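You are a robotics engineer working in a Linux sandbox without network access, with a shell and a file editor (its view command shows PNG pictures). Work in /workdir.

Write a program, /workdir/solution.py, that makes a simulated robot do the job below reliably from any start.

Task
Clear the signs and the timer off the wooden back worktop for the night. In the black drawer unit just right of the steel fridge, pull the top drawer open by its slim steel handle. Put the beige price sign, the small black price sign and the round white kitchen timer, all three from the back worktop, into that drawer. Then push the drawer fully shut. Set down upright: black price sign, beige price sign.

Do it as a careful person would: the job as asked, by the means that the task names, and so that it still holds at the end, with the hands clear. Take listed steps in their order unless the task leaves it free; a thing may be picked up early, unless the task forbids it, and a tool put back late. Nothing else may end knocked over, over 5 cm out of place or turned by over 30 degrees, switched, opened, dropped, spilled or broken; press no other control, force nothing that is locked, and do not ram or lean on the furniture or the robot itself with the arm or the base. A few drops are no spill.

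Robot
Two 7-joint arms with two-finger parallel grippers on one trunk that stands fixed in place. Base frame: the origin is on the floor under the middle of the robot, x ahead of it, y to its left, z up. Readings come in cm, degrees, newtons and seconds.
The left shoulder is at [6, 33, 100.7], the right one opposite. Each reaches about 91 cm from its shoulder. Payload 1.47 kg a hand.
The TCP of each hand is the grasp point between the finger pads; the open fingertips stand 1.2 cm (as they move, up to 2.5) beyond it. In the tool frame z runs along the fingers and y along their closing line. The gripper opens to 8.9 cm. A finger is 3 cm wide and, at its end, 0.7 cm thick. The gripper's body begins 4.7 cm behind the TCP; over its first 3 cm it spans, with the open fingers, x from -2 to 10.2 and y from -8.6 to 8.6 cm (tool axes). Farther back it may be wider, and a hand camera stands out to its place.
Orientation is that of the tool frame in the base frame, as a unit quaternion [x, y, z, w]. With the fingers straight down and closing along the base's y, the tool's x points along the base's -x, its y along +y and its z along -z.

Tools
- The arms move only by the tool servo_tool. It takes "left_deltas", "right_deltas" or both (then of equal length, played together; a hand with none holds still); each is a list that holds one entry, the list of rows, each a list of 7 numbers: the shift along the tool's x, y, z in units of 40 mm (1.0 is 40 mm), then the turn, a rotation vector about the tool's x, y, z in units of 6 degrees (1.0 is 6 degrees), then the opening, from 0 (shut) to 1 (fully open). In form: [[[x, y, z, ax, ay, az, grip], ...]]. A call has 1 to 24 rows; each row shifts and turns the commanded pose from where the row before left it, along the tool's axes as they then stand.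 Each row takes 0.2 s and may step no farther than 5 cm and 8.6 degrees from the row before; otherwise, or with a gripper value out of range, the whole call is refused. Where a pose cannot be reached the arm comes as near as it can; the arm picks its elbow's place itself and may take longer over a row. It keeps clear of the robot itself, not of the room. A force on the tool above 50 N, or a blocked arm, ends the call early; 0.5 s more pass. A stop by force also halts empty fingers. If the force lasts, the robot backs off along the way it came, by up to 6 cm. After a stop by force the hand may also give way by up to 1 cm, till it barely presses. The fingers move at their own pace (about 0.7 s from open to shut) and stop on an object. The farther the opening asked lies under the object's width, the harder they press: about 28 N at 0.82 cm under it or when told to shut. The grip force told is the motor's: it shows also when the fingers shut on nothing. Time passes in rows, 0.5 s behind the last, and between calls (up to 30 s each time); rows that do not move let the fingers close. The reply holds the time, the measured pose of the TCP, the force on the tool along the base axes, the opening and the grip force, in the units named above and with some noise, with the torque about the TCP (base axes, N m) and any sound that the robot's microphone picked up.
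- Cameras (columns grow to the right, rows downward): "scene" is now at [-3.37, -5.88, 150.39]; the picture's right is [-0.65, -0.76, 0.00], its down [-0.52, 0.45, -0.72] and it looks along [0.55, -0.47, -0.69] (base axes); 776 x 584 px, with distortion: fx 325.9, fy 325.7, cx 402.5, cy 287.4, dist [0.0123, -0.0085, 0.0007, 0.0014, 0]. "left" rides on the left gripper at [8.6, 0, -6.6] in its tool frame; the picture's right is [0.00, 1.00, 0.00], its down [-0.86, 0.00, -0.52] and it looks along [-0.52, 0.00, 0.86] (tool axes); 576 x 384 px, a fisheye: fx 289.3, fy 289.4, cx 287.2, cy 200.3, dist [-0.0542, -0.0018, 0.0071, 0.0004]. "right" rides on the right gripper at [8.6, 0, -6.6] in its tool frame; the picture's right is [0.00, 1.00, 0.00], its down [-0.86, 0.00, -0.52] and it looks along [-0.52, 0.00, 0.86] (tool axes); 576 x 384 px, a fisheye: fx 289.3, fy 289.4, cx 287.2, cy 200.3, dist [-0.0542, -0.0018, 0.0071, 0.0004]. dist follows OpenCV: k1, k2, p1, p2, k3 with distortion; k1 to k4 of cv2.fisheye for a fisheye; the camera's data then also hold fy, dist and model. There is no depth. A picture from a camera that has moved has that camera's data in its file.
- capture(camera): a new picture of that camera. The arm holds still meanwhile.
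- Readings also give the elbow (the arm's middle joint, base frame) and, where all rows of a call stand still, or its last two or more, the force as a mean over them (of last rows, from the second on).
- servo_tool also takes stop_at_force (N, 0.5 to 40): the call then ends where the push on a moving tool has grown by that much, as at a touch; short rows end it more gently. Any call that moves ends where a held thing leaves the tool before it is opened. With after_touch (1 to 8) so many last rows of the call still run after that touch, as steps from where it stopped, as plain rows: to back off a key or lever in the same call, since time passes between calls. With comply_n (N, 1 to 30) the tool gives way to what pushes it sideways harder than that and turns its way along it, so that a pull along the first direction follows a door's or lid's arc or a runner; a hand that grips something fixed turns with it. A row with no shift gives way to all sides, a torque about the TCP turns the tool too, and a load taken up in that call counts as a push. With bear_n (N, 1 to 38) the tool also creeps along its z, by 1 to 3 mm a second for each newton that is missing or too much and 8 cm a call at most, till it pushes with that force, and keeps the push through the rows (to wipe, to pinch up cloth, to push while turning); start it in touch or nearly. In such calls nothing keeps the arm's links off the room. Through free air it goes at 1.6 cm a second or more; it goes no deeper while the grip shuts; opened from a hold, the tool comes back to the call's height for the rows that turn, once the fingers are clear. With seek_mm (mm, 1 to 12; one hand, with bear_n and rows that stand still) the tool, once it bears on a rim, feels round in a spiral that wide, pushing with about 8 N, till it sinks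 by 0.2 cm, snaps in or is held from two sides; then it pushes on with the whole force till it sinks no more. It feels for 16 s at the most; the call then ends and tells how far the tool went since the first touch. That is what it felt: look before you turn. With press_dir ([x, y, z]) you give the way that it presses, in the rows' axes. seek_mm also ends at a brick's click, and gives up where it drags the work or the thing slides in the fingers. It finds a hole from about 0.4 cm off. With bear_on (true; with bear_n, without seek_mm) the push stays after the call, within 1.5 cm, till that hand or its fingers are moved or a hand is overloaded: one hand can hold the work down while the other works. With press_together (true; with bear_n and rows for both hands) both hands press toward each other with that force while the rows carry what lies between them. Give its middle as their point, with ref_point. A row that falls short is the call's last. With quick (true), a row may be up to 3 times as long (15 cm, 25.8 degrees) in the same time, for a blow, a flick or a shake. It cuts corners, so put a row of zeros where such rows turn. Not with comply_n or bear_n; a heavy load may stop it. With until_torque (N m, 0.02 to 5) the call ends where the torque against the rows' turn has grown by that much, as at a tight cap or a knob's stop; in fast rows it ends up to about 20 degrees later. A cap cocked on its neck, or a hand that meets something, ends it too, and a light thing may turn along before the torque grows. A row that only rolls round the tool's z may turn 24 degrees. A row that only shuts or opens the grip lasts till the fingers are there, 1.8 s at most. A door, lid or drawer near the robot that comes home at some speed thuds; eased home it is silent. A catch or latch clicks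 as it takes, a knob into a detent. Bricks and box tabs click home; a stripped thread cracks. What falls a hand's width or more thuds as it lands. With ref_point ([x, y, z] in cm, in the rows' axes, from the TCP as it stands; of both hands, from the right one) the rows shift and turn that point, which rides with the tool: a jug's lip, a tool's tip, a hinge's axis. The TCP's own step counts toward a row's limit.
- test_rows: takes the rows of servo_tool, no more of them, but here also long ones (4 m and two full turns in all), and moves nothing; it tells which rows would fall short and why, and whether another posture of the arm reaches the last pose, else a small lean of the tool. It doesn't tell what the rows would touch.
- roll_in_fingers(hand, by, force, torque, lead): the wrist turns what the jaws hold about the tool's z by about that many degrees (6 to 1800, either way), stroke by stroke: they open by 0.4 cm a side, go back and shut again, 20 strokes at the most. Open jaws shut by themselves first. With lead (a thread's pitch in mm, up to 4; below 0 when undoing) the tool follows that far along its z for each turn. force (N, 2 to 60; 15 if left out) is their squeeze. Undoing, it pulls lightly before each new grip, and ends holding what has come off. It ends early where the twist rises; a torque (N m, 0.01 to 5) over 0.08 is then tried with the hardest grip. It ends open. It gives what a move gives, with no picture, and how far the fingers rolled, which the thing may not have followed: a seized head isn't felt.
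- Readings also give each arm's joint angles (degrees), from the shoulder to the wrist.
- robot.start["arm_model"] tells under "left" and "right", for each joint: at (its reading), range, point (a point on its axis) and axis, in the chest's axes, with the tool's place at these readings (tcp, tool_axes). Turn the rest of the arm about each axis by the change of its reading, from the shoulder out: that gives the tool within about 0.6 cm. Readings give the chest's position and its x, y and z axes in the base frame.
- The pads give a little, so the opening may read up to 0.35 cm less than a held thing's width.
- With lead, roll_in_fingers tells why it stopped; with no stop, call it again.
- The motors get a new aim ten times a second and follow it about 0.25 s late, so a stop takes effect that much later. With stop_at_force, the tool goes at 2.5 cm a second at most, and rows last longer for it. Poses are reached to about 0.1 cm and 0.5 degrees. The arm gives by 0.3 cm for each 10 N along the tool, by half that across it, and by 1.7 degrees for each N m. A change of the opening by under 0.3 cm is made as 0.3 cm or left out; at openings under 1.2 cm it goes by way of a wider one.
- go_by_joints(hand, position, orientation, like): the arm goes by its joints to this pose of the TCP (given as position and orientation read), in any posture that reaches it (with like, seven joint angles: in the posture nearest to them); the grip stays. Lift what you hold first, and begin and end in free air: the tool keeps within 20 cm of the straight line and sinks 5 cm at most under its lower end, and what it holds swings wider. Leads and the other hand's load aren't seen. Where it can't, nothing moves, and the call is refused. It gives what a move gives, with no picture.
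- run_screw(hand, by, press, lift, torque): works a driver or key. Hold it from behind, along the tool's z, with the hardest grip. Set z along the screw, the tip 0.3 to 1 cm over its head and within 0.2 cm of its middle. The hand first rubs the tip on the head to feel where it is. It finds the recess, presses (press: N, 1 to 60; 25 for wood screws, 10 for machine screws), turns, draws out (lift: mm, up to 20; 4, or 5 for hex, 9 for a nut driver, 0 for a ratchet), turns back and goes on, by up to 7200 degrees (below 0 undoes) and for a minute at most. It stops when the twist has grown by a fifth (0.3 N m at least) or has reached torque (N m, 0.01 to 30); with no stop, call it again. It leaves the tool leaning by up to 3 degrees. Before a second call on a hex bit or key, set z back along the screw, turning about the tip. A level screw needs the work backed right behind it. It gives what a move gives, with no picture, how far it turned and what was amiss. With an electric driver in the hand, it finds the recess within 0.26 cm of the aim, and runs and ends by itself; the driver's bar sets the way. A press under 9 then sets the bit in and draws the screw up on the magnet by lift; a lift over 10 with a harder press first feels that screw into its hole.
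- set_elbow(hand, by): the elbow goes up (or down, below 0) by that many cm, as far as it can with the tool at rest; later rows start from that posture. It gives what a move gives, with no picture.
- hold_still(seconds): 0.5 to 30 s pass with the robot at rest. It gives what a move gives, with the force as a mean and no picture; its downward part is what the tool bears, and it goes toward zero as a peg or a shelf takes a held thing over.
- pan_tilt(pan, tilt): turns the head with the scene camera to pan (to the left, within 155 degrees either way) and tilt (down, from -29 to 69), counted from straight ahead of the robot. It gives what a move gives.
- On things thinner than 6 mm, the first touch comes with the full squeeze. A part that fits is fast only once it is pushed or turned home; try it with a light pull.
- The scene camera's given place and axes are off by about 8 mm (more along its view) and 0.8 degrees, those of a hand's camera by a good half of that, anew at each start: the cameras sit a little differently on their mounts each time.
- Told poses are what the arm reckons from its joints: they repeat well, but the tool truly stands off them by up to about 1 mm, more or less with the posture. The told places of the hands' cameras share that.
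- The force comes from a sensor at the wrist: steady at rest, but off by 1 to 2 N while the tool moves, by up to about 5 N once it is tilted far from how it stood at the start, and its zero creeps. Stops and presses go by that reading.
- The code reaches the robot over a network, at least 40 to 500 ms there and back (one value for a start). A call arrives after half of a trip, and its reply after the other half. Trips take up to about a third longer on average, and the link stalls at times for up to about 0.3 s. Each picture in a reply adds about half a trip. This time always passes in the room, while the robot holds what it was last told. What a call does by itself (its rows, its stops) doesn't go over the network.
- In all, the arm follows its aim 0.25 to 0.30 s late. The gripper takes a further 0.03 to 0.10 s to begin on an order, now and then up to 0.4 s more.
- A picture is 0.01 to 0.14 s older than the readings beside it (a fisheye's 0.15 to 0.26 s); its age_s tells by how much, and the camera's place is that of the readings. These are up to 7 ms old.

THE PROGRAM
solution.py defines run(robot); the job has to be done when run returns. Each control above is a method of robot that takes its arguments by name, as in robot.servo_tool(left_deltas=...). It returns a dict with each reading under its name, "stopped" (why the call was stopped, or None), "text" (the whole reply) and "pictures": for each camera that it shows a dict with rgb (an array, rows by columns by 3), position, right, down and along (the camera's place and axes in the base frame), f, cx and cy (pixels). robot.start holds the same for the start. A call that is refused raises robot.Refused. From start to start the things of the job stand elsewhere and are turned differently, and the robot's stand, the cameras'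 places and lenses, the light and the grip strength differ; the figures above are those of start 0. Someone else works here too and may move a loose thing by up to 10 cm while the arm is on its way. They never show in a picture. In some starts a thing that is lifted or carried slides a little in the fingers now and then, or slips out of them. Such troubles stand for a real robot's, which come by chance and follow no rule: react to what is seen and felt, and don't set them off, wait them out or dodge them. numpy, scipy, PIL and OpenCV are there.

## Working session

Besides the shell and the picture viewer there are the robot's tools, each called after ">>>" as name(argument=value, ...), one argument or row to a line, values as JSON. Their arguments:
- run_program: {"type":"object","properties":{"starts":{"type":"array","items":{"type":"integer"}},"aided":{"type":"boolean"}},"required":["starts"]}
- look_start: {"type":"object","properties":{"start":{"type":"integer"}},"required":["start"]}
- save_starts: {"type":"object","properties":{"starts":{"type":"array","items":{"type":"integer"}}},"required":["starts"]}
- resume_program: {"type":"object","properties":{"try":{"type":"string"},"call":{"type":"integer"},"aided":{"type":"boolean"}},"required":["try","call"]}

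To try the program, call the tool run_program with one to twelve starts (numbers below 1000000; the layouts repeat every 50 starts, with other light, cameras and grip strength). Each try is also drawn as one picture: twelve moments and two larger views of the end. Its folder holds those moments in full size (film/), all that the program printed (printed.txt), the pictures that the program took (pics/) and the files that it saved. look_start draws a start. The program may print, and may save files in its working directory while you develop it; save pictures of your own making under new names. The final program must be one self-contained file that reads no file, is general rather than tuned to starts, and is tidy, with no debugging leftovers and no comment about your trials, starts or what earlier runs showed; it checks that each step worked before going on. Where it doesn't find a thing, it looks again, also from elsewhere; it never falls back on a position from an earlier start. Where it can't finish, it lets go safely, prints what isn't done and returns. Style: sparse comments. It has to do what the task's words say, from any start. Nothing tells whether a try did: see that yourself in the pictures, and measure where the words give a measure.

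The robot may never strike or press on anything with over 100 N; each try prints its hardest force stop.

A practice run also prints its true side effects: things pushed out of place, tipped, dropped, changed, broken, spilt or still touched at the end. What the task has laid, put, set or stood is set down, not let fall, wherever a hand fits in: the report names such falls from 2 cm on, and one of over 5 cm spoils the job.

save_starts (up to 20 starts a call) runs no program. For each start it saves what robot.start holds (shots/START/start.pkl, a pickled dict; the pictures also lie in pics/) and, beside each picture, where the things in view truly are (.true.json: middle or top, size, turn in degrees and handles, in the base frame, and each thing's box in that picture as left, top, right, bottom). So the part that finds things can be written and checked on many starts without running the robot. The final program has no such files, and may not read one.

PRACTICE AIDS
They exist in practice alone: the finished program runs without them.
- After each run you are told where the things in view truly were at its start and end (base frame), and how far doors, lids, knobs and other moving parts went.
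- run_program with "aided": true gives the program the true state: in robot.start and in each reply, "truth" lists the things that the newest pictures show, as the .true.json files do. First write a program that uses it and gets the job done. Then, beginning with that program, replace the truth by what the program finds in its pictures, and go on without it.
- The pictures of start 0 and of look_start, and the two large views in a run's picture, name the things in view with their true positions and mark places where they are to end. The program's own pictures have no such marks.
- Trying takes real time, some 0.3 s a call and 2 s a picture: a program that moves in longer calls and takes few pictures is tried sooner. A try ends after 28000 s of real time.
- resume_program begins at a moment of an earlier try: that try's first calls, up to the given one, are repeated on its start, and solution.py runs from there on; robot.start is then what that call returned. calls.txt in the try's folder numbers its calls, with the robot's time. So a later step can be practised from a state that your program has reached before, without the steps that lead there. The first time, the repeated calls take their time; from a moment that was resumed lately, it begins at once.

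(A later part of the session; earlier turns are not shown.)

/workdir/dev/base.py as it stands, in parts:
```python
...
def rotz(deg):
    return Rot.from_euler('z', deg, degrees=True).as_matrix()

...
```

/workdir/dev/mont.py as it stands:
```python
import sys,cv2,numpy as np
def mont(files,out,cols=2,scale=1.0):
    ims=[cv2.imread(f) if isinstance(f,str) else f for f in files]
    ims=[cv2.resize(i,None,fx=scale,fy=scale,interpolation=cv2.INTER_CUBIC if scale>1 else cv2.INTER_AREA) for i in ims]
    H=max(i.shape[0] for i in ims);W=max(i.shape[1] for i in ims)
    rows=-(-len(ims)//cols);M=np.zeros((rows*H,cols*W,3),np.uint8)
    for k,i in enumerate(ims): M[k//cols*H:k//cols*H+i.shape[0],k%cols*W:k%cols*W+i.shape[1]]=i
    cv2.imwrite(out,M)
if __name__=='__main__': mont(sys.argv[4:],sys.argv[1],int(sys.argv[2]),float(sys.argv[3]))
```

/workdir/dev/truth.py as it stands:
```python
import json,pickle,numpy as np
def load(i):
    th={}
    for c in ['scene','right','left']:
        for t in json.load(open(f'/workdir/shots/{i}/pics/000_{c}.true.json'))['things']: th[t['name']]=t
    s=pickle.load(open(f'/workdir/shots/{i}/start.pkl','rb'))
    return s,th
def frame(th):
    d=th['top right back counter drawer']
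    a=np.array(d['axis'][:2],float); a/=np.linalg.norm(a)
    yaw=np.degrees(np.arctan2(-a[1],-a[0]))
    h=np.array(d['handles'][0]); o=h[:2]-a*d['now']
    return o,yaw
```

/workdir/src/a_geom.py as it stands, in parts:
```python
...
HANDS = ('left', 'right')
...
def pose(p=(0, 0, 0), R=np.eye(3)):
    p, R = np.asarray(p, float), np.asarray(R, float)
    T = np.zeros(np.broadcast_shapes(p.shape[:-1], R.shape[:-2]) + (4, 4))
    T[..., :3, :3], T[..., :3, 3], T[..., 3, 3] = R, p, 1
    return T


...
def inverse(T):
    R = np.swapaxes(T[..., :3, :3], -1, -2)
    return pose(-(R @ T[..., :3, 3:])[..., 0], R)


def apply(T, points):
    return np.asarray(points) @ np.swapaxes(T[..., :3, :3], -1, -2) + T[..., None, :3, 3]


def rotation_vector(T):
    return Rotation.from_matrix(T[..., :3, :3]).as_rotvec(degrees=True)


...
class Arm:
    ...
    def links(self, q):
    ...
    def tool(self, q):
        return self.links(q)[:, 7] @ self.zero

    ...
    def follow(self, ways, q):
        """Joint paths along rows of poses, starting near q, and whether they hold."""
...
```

View /workdir/start0/pics/000_scene.png

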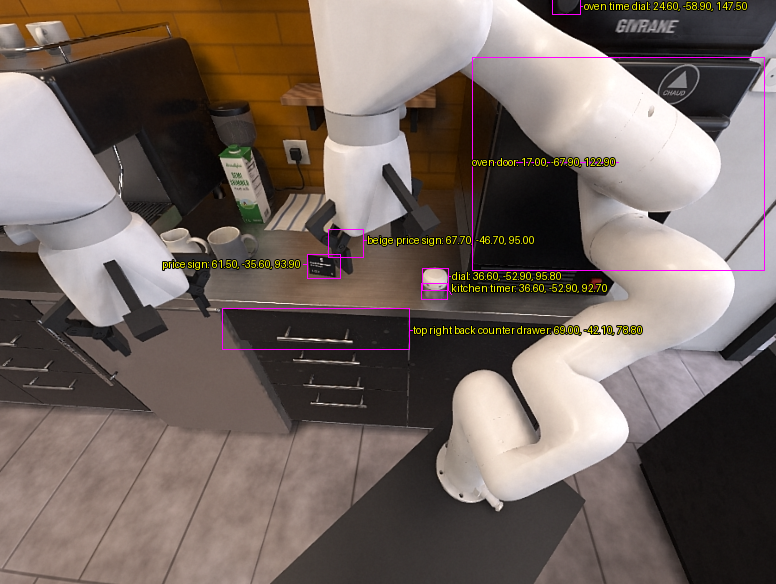

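```bash
cd /workdir; cat tab.py; python3 - <<'E'
import sys; sys.path.insert(0,'dev')
from truth import *
from base import rotz
for i in range(30):
    s,th=load(i); o,yaw=frame(th); R=rotz(-yaw)
    def K(p): return R@(np.array([p[0],p[1],0])-[o[0],o[1],0])
    b=K([0,0]); line=f'{i:2d} base {b[0]:5.0f} {b[1]:4.0f} yaw {-yaw:4.0f} |'
    for n in ['beige price sign','price sign','kitchen timer','mug','milk jug']:
        if n in th:
            t=th[n]; c=K(t.get('centre',t.get('middle'))); line+=f' {n[:5]} {c[0]:4.0f} {c[1]:4.0f} {((t["yaw"]-yaw+180)%360-180):5.0f} |'
        else: line+=f' {n[:5]} --------------- |'
    print(line)
s,th=load(0)
for k,v in th.items(): print(k,v)
print(s.keys())
E
```

```text
import json,pickle,numpy as np,glob
names=set()
for i in range(30):
    th={}
    for c in ['scene','right','left']:
        for t in json.load(open(f'shots/{i}/pics/000_{c}.true.json'))['things']: th[t['name']]=t
    names|=set(th)
    s=pickle.load(open(f'shots/{i}/start.pkl','rb'))
    d=th['top right back counter drawer']
    a=np.array(d['axis'][:2]); a/=np.linalg.norm(a)
    X=-a; Y=np.array([-X[1],X[0]]); yaw=np.degrees(np.arctan2(X[1],X[0]))
    h=np.array(d['handles'][0]); o=h[:2]-a*d['now']
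    L=lambda p:np.round([(np.array(p[:2])-o)@X,(np.array(p[:2])-o)@Y],1)
    out=f"{i:2d} yaw{yaw:6.1f} h{h} now{d['now']} base{L([0,0])} "
    for n in ['kitchen timer','price sign','beige price sign']:
        if n in th:
            t=th[n]; out+=f"| {L(t['centre'])} {(t['yaw']-yaw+180)%360-180:.0f} "
        else: out+='| -- '
    print(out)
    print('      ',s['left_position'],s['right_position'],s['head pan, tilt'],s['pictures']['scene']['position'],s['chest position'], [th[n]['size'] for n in ['kitchen timer','price sign','beige price sign'] if n in th] if i<6 else '')
print(names)
 0 base   -57  -19 yaw   45 | beige   24   -4   154 | price   12   -1   -98 | kitch    6  -31    -6 | mug --------------- | milk  --------------- |
 1 base   -47   -4 yaw    0 | beige    6  -29    63 | price   25   11   103 | kitch   17  -34    97 | mug   15   17   -70 | milk    13   29   -90 |
 2 base   -62   -9 yaw    0 | beige   28  -21  -103 | price   18   -9  -110 | kitch   16  -33   117 | mug --------------- | milk  --------------- |
 3 base   -57  -14 yaw    0 | beige    6  -18   145 | price   16  -18    81 | kitch   25  -22  -150 | mug   15    6   -70 | milk    13   18   -90 |
 4 base   -52  -14 yaw    0 | beige    6  -18  -100 | price   21  -11   -32 | kitch   11  -33   125 | mug   15    4   -70 | milk    13   16   -90 |
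 5 base   -57  -19 yaw    0 | beige   16  -23    77 | price    8  -14  -106 | kitch   21   -7   174 | mug --------------- | milk  --------------- |
 6 base   -62  -19 yaw    0 | beige   18  -25    71 | price   20  -15    -5 | kitch    3  -16   -12 | mug --------------- | milk  --------------- |
 7 base   -52    1 yaw    0 | beige    5  -23  -165 | price   31  -11   -51 | kitch   23  -34     1 | mug --------------- | milk  --------------- |
 8 base   -52   -9 yaw    0 | beige   30   -8    49 | price   13  -23   109 | kitch   37  -23   -67 | mug   20   14   -70 | milk  --------------- |
 9 base   -62  -14 yaw   45 | beige   22    3   -16 | price   29   22   -94 | kitch   19  -14   -31 | mug --------------- | milk  --------------- |
10 base   -57  -14 yaw    0 | beige    4  -14  -132 | price   29  -14  -149 | kitch   18  -23   -89 | mug --------------- | milk  --------------- |
11 base   -57  -14 yaw    0 | beige   25  -16   116 | price   17    5   175 | kitch    9  -29   137 | mug --------------- | milk  --------------- |
12 base   -57   -9 yaw    0 | beige   18  -11  -147 | price   18    8  -106 | kitch   18  -23   -35 | mug --------------- | milk  --------------- |
13 base   -62  -19 yaw    0 | beige   24  -18  -128 | price    6   -6   172 | kitch    3  -21  -108 | mug --------------- | milk  --------------- |
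14 base   -57   -9 yaw    0 | beige   18    8    93 | price   11    7  -126 | kitch   16  -14  -176 | mug --------------- | milk  --------------- |
15 base   -62  -19 yaw    0 | beige    9  -10   -41 | price    2    1   -52 | kitch   24  -14   -68 | mug   11   14   -70 | milk     9   26   -90 |
16 base   -57  -14 yaw    0 | beige   31   -8     1 | price   13  -19   -15 | kitch   15  -28   -41 | mug --------------- | milk  --------------- |
17 base   -47   36 yaw  -45 | beige   24  -21  -122 | price    2    4   129 | kitch    5   -7   166 | mug   15    8   -70 | milk    13   20   -90 |
18 base   -57   16 yaw    0 | beige   25  -32    -9 | price    4   12   -22 | kitch   10   -8   -54 | mug   15    8   -70 | milk    13   20   -90 |
19 base   -57  -19 yaw   45 | beige   11  -25   -38 | price   22   10   118 | kitch   28  -26    20 | mug --------------- | milk  --------------- |
20 base   -57  -14 yaw    0 | beige    5  -14   149 | price    2   -2    55 | kitch   27   -8   -65 | mug --------------- | milk  --------------- |
21 base   -52   -9 yaw    0 | beige    6    2   149 | price   24   -2  -134 | kitch   16  -19  -125 | mug   15   25   -70 | milk  --------------- |
22 base   -52  -19 yaw   45 | beige   13  -23   -99 | price    5    7   -81 | kitch   28   -9   -14 | mug --------------- | milk  --------------- |
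23 base   -42    1 yaw    0 | beige   10  -34  -165 | price    2    4    59 | kitch   26  -34  -162 | mug --------------- | milk    13   20   -90 |
24 base   -57   -9 yaw    0 | beige   18  -24   -98 | price   26   -1    -3 | kitch    9  -10  -110 | mug --------------- | milk  --------------- |
25 base   -57   -9 yaw    0 | beige   17   -6    28 | price    4   30    54 | kitch   11    4    81 | mug --------------- | milk  --------------- |
26 base   -52  -14 yaw    0 | beige   27  -24  -104 | price   25   -3    52 | kitch   18  -24    17 | mug   15   11   -70 | milk    13   23   -90 |
27 base   -52   -9 yaw    0 | beige   19  -22  -120 | price    4  -25   155 | kitch   30  -30   135 | mug   15    4   -70 | milk    13   16   -90 |
28 base   -57  -14 yaw   45 | beige   30  -26   137 | price   13  -25    49 | kitch    6  -16     6 | mug   15    4   -70 | milk  --------------- |
29 base   -52   -9 yaw    0 | beige   26  -13   -19 | price    4   11  -101 | kitch   24  -30    54 | mug   15   17   -70 | milk  --------------- |
top right back counter drawer {'name': 'top right back counter drawer', 'centre': [69.0, -42.1, 78.8], 'handles': [[51.6, -24.7, 80.5]], 'moves': 'slides', 'axis': [-0.71, 0.71, 0.0], 'now': 3.0, 'shut_open': [0.0, 47.5], 'box': [44, 85, 254, 288]}
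kitchen timer {'name': 'kitchen timer', 'centre': [36.6, -52.9, 92.7], 'size': [6.2, 6.2, 3.4], 'yaw': -51.0, 'tilt': 0, 'foot_top_z': [91.0, 94.4], 'box': [-10, 119, 20, 165]}
price sign {'name': 'price sign', 'centre': [61.5, -35.6, 93.9], 'size': [7.8, 2.7, 5.7], 'yaw': -143.0, 'tilt': 0, 'foot_top_z': [91.0, 96.7], 'box': [73, 239, 126, 295]}
beige price sign {'name': 'beige price sign', 'centre': [67.7, -46.7, 95.0], 'size': [12.0, 4.2, 8.1], 'yaw': 109.0, 'tilt': 0, 'foot_top_z': [91.0, 99.1], 'box': [45, 259, 100, 316]}
dial {'name': 'dial', 'centre': [36.6, -52.9, 95.8], 'moves': 'turns', 'axis': [0.0, 0.0, -1.0], 'pivot': [36.6, -52.9, 94.9], 'now': 0.0, 'shut_open': [0.0, 355.0], 'box': [-21, 125, 9, 171]}
oven time dial {'name': 'oven time dial', 'centre': [24.6, -58.9, 147.5], 'handles': [[24.4, -58.7, 147.5]], 'moves': 'turns', 'axis': [0.71, -0.71, 0.0], 'pivot': [25.4, -59.7, 147.5], 'now': 0.0, 'shut_open': [0.0, 180.0]}
oven door {'name': 'oven door', 'centre': [17.0, -67.9, 122.9], 'handles': [[13.2, -64.1, 134.5]], 'moves': 'turns', 'axis': [-0.71, -0.71, 0.0], 'pivot': [17.1, -68.0, 104.8], 'now': 0.0, 'shut_open': [0.0, 88.0]}
dict_keys(['stopped', 'text', 'time_s', 'left_position', 'left_orientation', 'left_wrist_force', 'left_torque', 'left_grip_width', 'left_gripper_force', 'left_joint angles', 'left_elbow', 'right_position', 'right_orientation', 'right_wrist_force', 'right_torque', 'right_grip_width', 'right_gripper_force', 'right_joint angles', 'right_elbow', 'chest position', 'chest axes', 'head pan, tilt', 'pictures', 'arm_model'])
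```

```bash
cd /workdir; ls runs/007_start4/pics runs/005_start4/pics | grep png | head -80; cat runs/007_start4/printed.txt | cut -c1-260; python3 dev/mont.py /tmp/m.png 3 1 $(ls runs/007_start4/pics/*.png | sed -n 4,15p)
```

```text
000_left.png
000_right.png
000_scene.png
002_scene.png
018_right.png
020_right.png
022_right.png
025_right.png
027_scene.png
029_left.png
032_left.png
033_scene.png
035_left.png
036_scene.png
045_scene.png
048_left.png
051_left.png
053_left.png
055_left.png
058_scene.png
000_left.png
000_right.png
000_scene.png
005_right.png
008_right.png
010_right.png
012_right.png
013_scene.png
015_left.png
018_left.png
020_left.png
026_right.png
033_left.png
035_left.png
038_left.png
040_left.png
041_scene.png
043_right.png
046_right.png
048_right.png
051_right.png
goq [8.0, -66.0, -7.0, 148.0, 25.0, 58.0, -43.0] -> [8.7, -66.2, -7.3, 148.1, 24.7, 58.0, -42.2] 2.8 None
goq [27.0, 40.0, -1.0, 44.0, 7.0, 105.0, -53.0] -> [27.3, 40.0, -2.9, 43.1, 7.9, 105.2, -53.5] 2.5 None
right t 6.6 err [0.02 0.05 0.11] 0.0 q [27.4, 40.3, -2.9, 42.4, 7.8, 105.5, -53.4] F [-0.5, -0.2, 0.1] w 4.06 []
right t 10.7 err [-0.02 -0.04 -0.01] 0.0 q [28.8, 31.1, -2.6, 70.6, 7.3, 86.5, -54.5] F [-0.4, 0.2, 0.2] w 4.06 []
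right t 12.2 err [-0.01  0.03 -0.03] 0.0 q [28.8, 31.2, -2.6, 70.4, 7.3, 86.6, -54.5] F [-0.7, -0.1, 0.5] w 0.27 []
22.4
[{'name': 'beige price sign', 'centre': [57.8, -4.0, 95.1], 'size': [12.0, 4.2, 8.1], 'yaw': -100.0, 'tilt': 2, 'foot_top_z': [91.0, 99.2]}]
right t 14.0 err [-0.03  0.03 -0.06] 0.1 q [27.8, 35.0, -1.8, 51.2, 7.1, 101.9, -52.8] F [-0.4, 0.1, -0.2] w 0.27 []
[{'name': 'beige price sign', 'centre': [57.8, -4.0, 103.1], 'size': [12.0, 4.2, 8.1], 'yaw': -100.0, 'tilt': 2, 'foot_top_z': [99.0, 107.2]}]
goq [97.0, -106.0, -76.0, 176.0, 17.0, -42.0, -105.0] -> [42.6, -44.5, -33.9, 167.3, 129.7, 47.2, -161.7] 3.6 None
right t 20.2 err [ 0.02 -0.03  0.01] 0.2 q [33.8, 14.4, -8.0, 80.6, 12.1, 84.0, 4.8] F [0.5, 0.1, -0.4] w 0.27 []
right t 22.7 err [-0.02 -0.05 -0.02] 0.1 q [40.0, 7.1, -10.6, 92.0, 4.9, 71.5, 68.6] F [0.4, 0.4, -0.4] w 0.27 []
right t 26.8 err [0.02 0.01 0.01] 0.2 q [26.7, 31.2, 0.4, 67.1, 5.8, 89.5, -53.1] F [-0.4, 0.0, 0.0] w 0.27 []
STOPPED stopped in row 6 (right hand): the force on the tool changed by as much as was asked; the commanded pose now lies on the row's line, as far along as the tool got
right t 28.6 err [0.03 0.01 1.59] 0.3 q [26.6, 31.1, 0.6, 69.5, 5.7, 87.2, -53.8] F [-0.2, -0.2, 0.8] w 0.27 []
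right t 29.6 err [-0.01  0.   -0.01] 0.0 q [26.6, 31.1, 0.6, 69.6, 5.7, 87.2, -53.8] F [-0.3, 0.2, 0.5] w 4.02 []
right t 30.7 err [ 0.04  0.05 -0.01] 0.2 q [25.7, 40.2, 1.1, 42.7, 5.3, 105.2, -52.2] F [-0.4, 0.0, 0.0] w 4.02 []
[{'name': 'beige price sign', 'centre': [57.9, -4.0, 95.0], 'size': [12.0, 4.2, 8.1], 'yaw': -100.0, 'tilt': 0, 'foot_top_z': [91.0, 99.1]}]
goq [21.0, -44.0, -5.0, 139.0, 10.0, 57.0, -27.0] -> [20.5, -44.4, -4.5, 139.5, 10.1, 57.2, -27.1] 2.9 None
left t 35.1 err [0.04 0.   0.03] 0.1 q [46.2, -35.9, -33.2, 146.2, 122.5, 40.6, -145.9] F [-0.8, -0.4, -0.1] w 8.89 []
goq [9.0, 21.0, 9.0, 84.0, 21.0, 50.0, -21.0] -> [9.7, 21.0, 8.8, 84.5, 21.4, 49.7, -21.2] 3.3 None
left t 39.7 err [-0.03  0.04 -0.02] 0.3 q [9.8, 22.9, 9.3, 87.8, 22.3, 45.0, -23.2] F [-0.5, 0.1, 0.2] w 4.06 []
left t 43.8 err [ 0.02 -0.06  0.03] 0.2 q [12.9, 33.3, 9.7, 83.2, 21.0, 38.4, -22.3] F [-0.2, 0.2, 0.0] w 4.06 []
left t 44.8 err [-0.01 -0.03  0.02] 0.5 q [13.1, 32.9, 9.6, 84.2, 21.1, 37.3, -22.0] F [-0.6, 0.2, 0.9] w 0.27 []
21.9
[{'name': 'price sign', 'centre': [72.8, 2.9, 93.9], 'size': [7.8, 2.7, 5.7], 'yaw': -32.0, 'tilt': 2, 'foot_top_z': [91.0, 96.9]}]
left t 48.5 err [ 0.05  0.09 -0.02] 0.1 q [9.4, -6.7, 11.4, 113.4, 25.8, 47.9, -20.4] F [-0.4, -0.1, -0.3] w 0.31 []
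[{'name': 'price sign', 'centre': [55.8, 7.4, 107.7], 'size': [7.8, 2.7, 5.7], 'yaw': -32.0, 'tilt': 2, 'foot_top_z': [104.8, 110.6]}]
goq [109.0, -94.0, -78.0, 162.0, 3.0, -31.0, -88.0] -> [46.5, -25.4, -31.9, 154.1, 125.7, 58.5, -152.3] 3.7 None
left t 54.4 err [-0.09  0.08  0.12] 0.3 q [6.6, 12.0, 7.8, 86.1, 31.5, 83.7, -67.9] F [-0.3, -0.1, 0.1] w 0.31 []
left t 57.6 err [ 0.04 -0.1  -0.16] 0.3 q [11.5, 12.3, 2.4, 86.0, 32.6, 83.8, 21.0] F [-0.4, -0.4, -0.8] w 0.31 []
left t 60.1 err [ 0.05 -0.02  0.05] 0.4 q [14.5, 11.9, -1.3, 86.2, 33.4, 83.9, 81.1] F [-0.2, -0.1, -0.3] w 0.31 []
```

View /tmp/m.png

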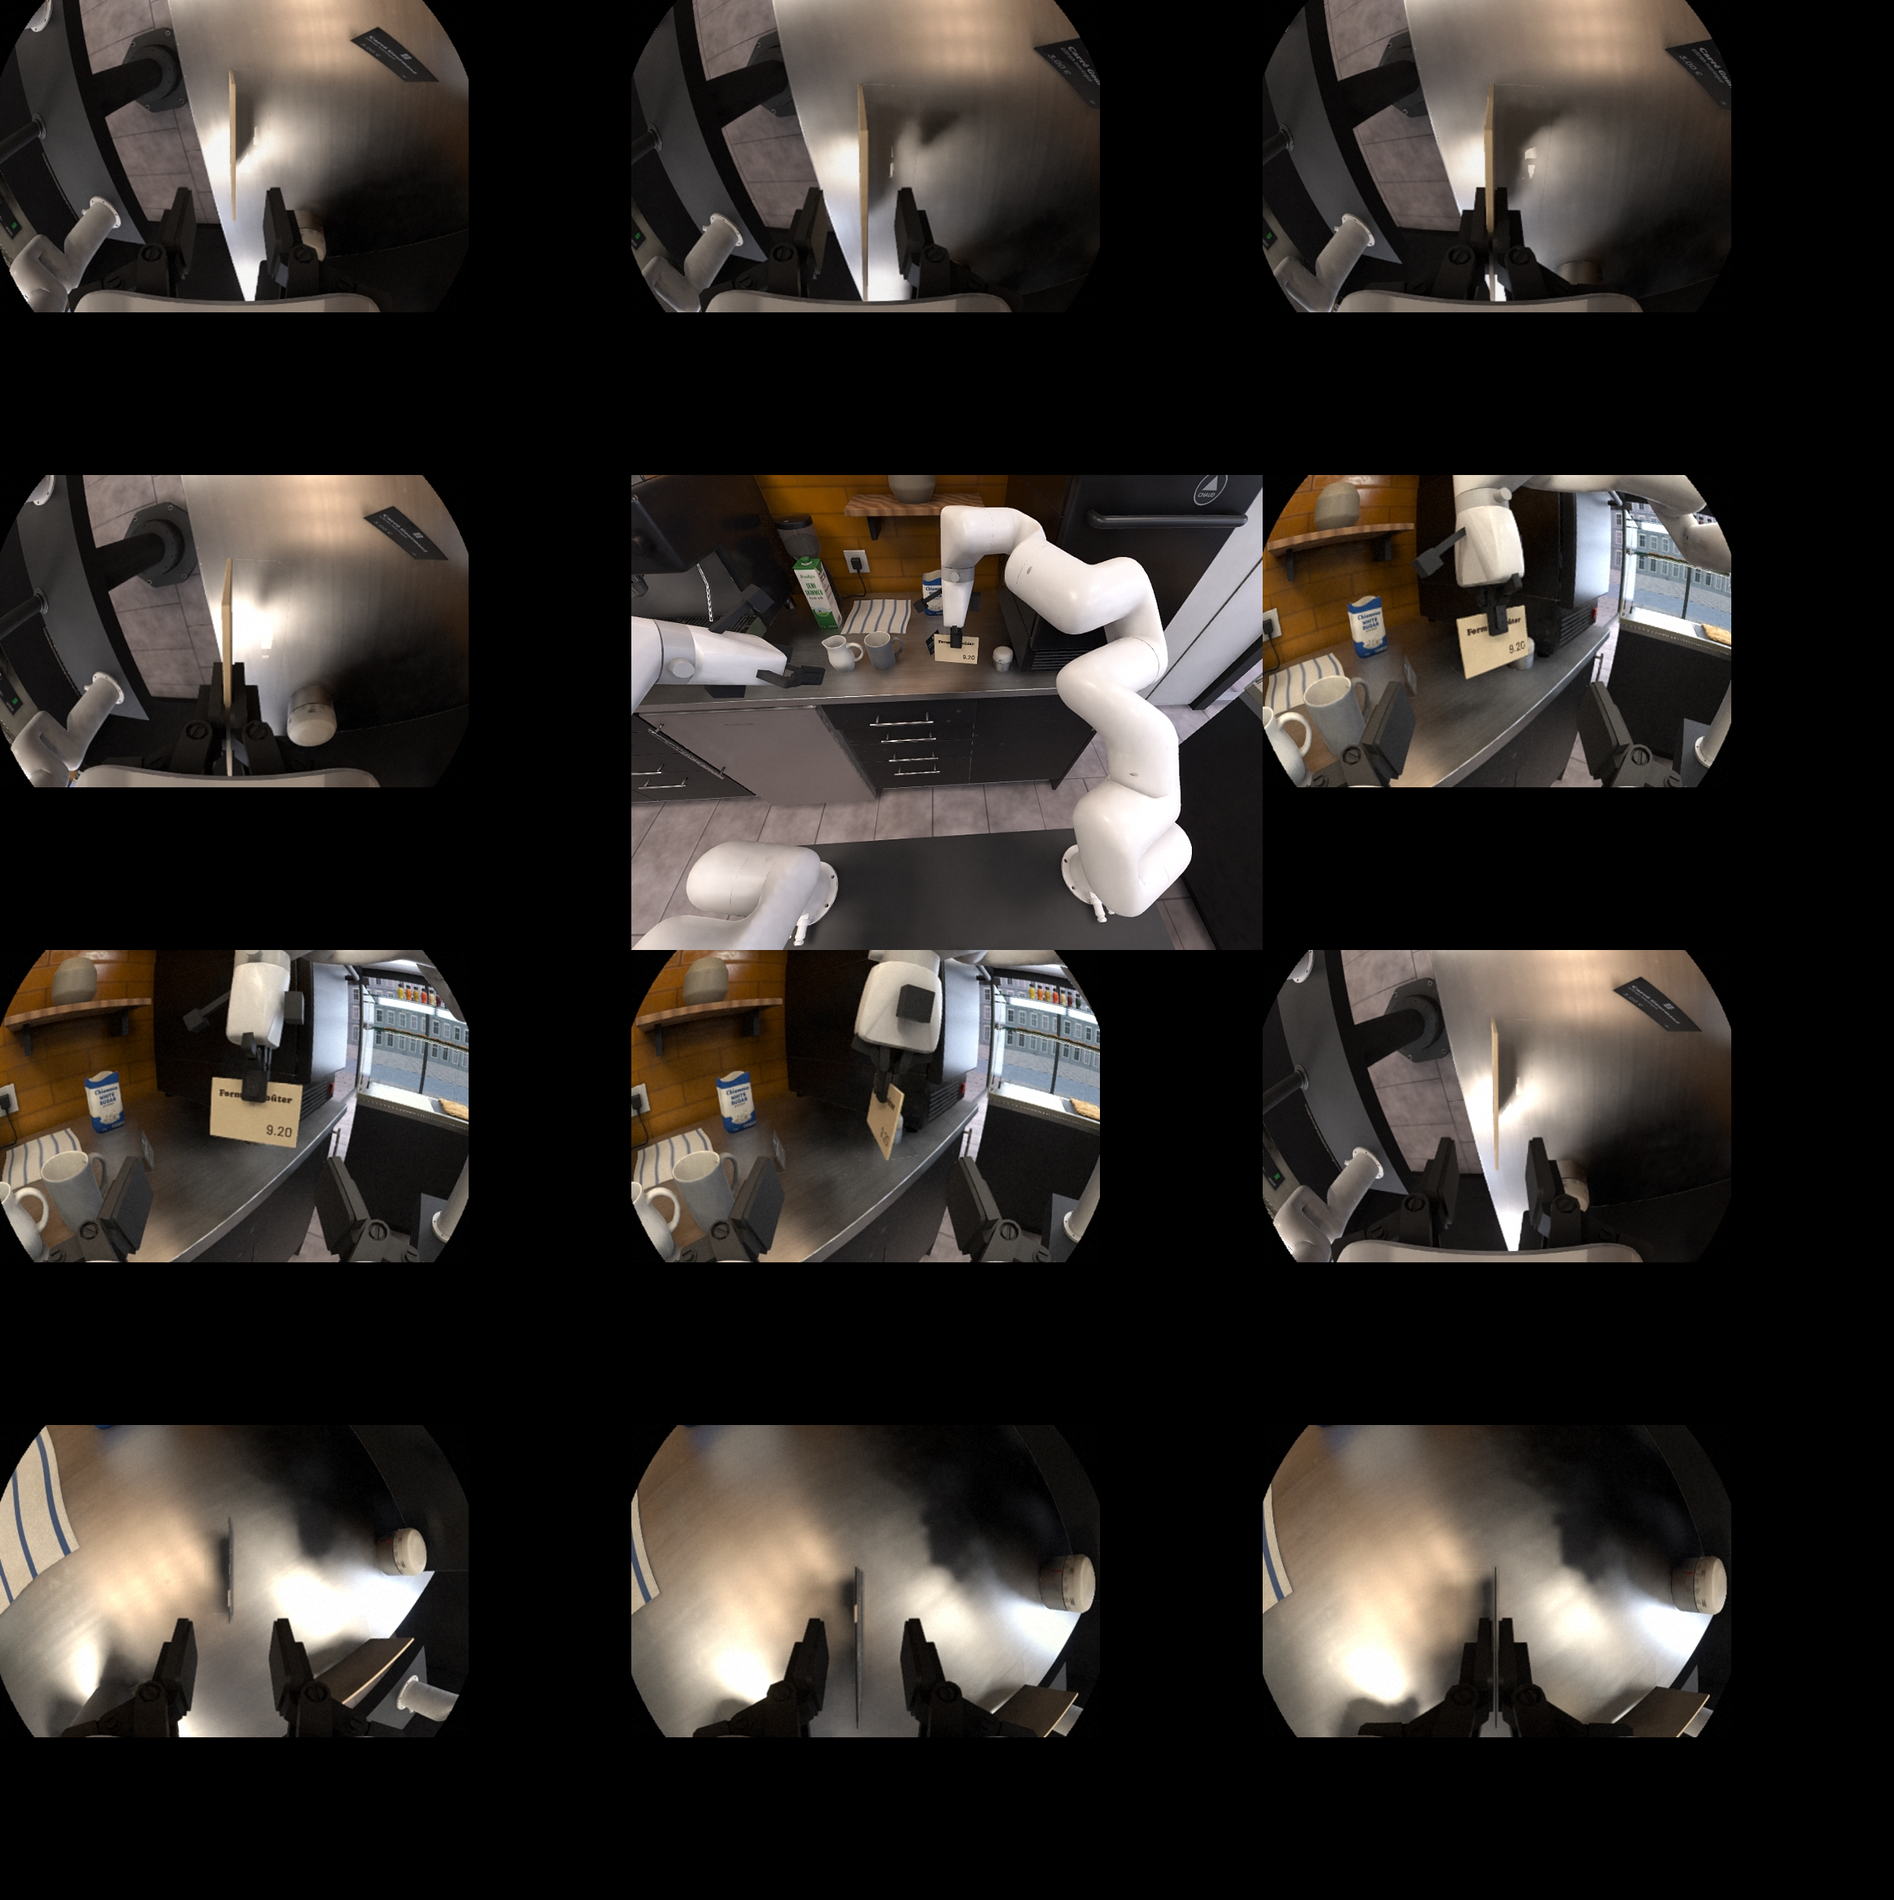

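```bash
cd /workdir; cat > /tmp/t.py <<'E'
import sys,time; sys.path[:0]=['/workdir/dev','/workdir/src']
from truth import load
from a_geom import *
np.set_printoptions(precision=1,suppress=True,linewidth=200)
s,th=load(4)
print(s['arm_model']['right']['range'], s['arm_model']['left']['range'])
A={h:Arm(s,h) for h in HANDS}
def test(h,q0,q1):
    a=A[h]; T0,T1=a.tool(np.array([q0,q1],float))
    D=inverse(T0)@T1; rv=rotation_vector(D); t=np.linspace(0,1,15)[:,None]
    W=pose(T0[:3,3]+t*(T1[:3,3]-T0[:3,3]), T0[:3,:3]@Rotation.from_rotvec(t*rv,degrees=True).as_matrix())
    p,g=a.follow(W[None],np.array([q0],float))
    e=[apply(a.links(q)[0,3],a.points[3:4])[0] for q in (p[0,-1],q1,q0)]
    print(g,p[0,-1],np.array(q1),'elbow err',np.linalg.norm(e[0]-e[1]).round(1),'moved',np.linalg.norm(e[2]-e[1]).round(1))
test('right',[27.4,40.3,-2.9,42.4,7.8,105.5,-53.4],[28.8,31.1,-2.6,70.6,7.3,86.5,-54.5])
test('right',[27.8,35.0,-1.8,51.2,7.1,101.9,-52.8],[33.8,14.4,-8.0,80.6,12.1,84.0,4.8])
test('right',[33.8,14.4,-8.0,80.6,12.1,84.0,4.8],[40.0,7.1,-10.6,92.0,4.9,71.5,68.6])
test('left',[13.1,32.9,9.6,84.2,21.1,37.3,-22.0],[9.4,-6.7,11.4,113.4,25.8,47.9,-20.4])
test('left',[9.4,-6.7,11.4,113.4,25.8,47.9,-20.4],[6.6,12.0,7.8,86.1,31.5,83.7,-67.9])
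test('left',[6.6,12.0,7.8,86.1,31.5,83.7,-67.9],[11.5,12.3,2.4,86.0,32.6,83.8,21.0])
test('left',[42.6,-44.5,-33.9,167.3,129.7,47.2,-161.7],[46.2,-35.9,-33.2,146.2,122.5,40.6,-145.9])
E
python3 /tmp/t.py; grep -h " q " runs/005_start4/printed.txt | cut -c1-170 | head -40
```

```text
[[-175.0, 175.0], [-116.0, 118.0], [-175.0, 175.0], [-3.0, 181.0], [-175.0, 175.0], [-95.0, 178.0], [-175.0, 175.0]] [[-175.0, 175.0], [-116.0, 118.0], [-175.0, 175.0], [-3.0, 181.0], [-175.0, 175.0], [-95.0, 178.0], [-175.0, 175.0]]
[ True] [ 29.2  31.1  -3.2  70.6   7.6  86.5 -54.7] [ 28.8  31.1  -2.6  70.6   7.3  86.5 -54.5] elbow err 0.1 moved 4.8
[ True] [34.7 14.4 -9.1 80.6 12.4 84.   4.6] [33.8 14.4 -8.  80.6 12.1 84.   4.8] elbow err 0.1 moved 10.7
[ True] [ 41.    7.1 -11.6  92.    5.   71.5  68.5] [ 40.    7.1 -10.6  92.    4.9  71.5  68.6] elbow err 0.1 moved 3.8
[ True] [ 10.6  -6.7  10.3 113.4  25.6  47.8 -20.3] [  9.4  -6.7  11.4 113.4  25.8  47.9 -20.4] elbow err 0.1 moved 20.1
[ True] [  6.7  12.    7.6  86.1  31.5  83.7 -67.9] [  6.6  12.    7.8  86.1  31.5  83.7 -67.9] elbow err 0.0 moved 9.8
[ True] [11.9 12.3  1.9 86.  32.7 83.8 20.9] [11.5 12.3  2.4 86.  32.6 83.8 21. ] elbow err 0.0 moved 0.5
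[False] [  42.6  -44.5  -33.9  164.   129.7   47.2 -161.7] [  46.2  -35.9  -33.2  146.2  122.5   40.6 -145.9] elbow err 4.7 moved 4.7
right t 2.6 err [-0.02  0.03  0.02] 0.3 q [32.3, -4.2, -1.6, 96.5, -0.2, 87.6, -149.3] F [-0.2, 0.3, 0.3] w 8.89 []
right t 3.5 err [-0.02 -0.09  0.02] 0.6 q [32.2, -3.9, -1.8, 96.1, 0.1, 88.1, -149.1] F [-0.2, 0.0, 0.3] w 8.89 []
right t 4.4 err [0.06 0.04 0.02] 0.2 q [32.3, -4.0, -1.6, 96.3, -0.2, 87.6, -149.4] F [-0.1, -0.1, 0.1] w 8.89 []
right t 6.8 err [-0.03  0.02 -0.12] 0.2 q [32.2, -5.2, -1.5, 104.4, -0.2, 80.7, -149.3] F [0.1, 0.2, 0.1] w 8.89 []
right t 8.7 err [-0.03  0.05  0.03] 0.2 q [36.8, 7.9, 4.0, 82.2, -0.7, 89.8, -139.3] F [-0.3, 0.1, 0.2] w 8.89 []
right t 11.5 err [-0.01 -0.04  0.  ] 0.3 q [-20.9, -6.1, 48.0, 96.1, 4.5, 88.2, -153.1] F [-0.2, 0.0, 0.1] w 8.89 []
right t 12.4 err [ 0.03 -0.05 -0.02] 0.6 q [-21.0, -6.9, 47.5, 96.9, 5.3, 87.4, -154.2] F [-0.3, 0.2, 0.3] w 8.89 []
right t 14.7 err [0.   0.01 0.  ] 0.4 q [-20.2, -7.9, 47.2, 104.1, 5.6, 81.1, -154.0] F [0.1, 0.1, 0.3] w 8.89 []
right t 16.5 err [ 0.04 -0.01 -0.05] 0.3 q [-6.8, 13.0, 55.3, 81.7, -10.6, 91.0, -132.3] F [0.1, 0.1, 0.2] w 8.89 []
left t 32.6 err [ 0.02 -0.03  0.1 ] 0.1 q [-55.2, -38.8, 86.3, 162.2, -29.2, -20.0, -15.3] F [-0.8, 0.3, -0.4] w 4.06 []
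left t 36.0 err [ 0.   -0.12  0.04] 0.1 q [-77.7, -47.0, 105.2, 154.0, -26.8, -29.3, -13.1] F [-0.6, -0.1, -0.2] w 4.06 []
left t 37.8 err [ 0.   -0.09  0.02] 0.5 q [-77.5, -48.0, 105.3, 154.3, -26.0, -30.1, -13.0] F [-2.2, -2.0, 1.8] w 1.17 []
left t 40.5 err [ 0.14 -0.08  0.03] 0.2 q [-64.8, -47.3, 100.8, 162.2, -23.2, -28.7, -11.6] F [3.0, -2.6, 1.0] w 1.17 []
left t 43.8 err [ 0.03 -0.04  0.01] 0.1 q [-50.4, -60.5, 89.6, 166.2, -48.8, -32.0, 19.4] F [3.5, -5.0, 1.1] w 1.17 []
left t 46.4 err [ 1.61 -0.05  0.04] 0.1 q [-41.8, -70.3, 85.4, 167.5, -63.7, -35.9, 39.2] F [3.3, -4.7, 1.4] w 1.17 []
left t 50.1 err [ 0.71 -0.01  0.03] 0.2 q [-28.8, -103.7, 84.7, 167.6, -79.2, -61.4, 72.2] F [2.9, -5.8, 1.4] w 1.17 []
left t 51.0 err [3.7  0.   0.03] 0.2 q [-28.8, -103.7, 84.7, 167.8, -79.0, -61.4, 71.9] F [3.5, -4.6, 1.1] w 1.17 []
left t 53.3 err [0. 0. 0.] 0.2 q [-29.1, -103.4, 84.5, 167.6, -79.3, -61.4, 72.0] F [-0.6, 0.1, -0.6] w 4.06 []
left t 54.1 err [ 6.17  0.09 -6.25] 0.2 q [-27.3, -105.9, 82.1, 167.9, -82.7, -63.8, 74.2] F [-0.5, 0.0, -0.6] w 4.06 []
left t 58.9 err [0.02 0.1  0.  ] 0.2 q [-98.2, -27.3, 103.3, 89.5, -153.4, -84.4, 4.0] F [-0.4, 0.0, 0.0] w 4.06 []
left t 60.2 err [-0.02 -0.04 -0.06] 0.6 q [-112.1, -36.9, 110.3, 85.0, -145.1, -82.3, -3.1] F [-0.4, 0.2, -0.3] w 4.06 []
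left t 63.4 err [-0.02 -0.14  0.06] 0.7 q [-104.7, -15.0, 126.8, 102.8, -167.6, -68.6, -71.1] F [-0.5, 0.2, -0.4] w 4.06 []
left t 66.8 err [ 0.04  0.11 -0.03] 0.5 q [-79.9, -15.4, 40.8, 106.9, -169.6, -85.3, -41.2] F [-0.1, -0.1, 0.0] w 4.06 []
```

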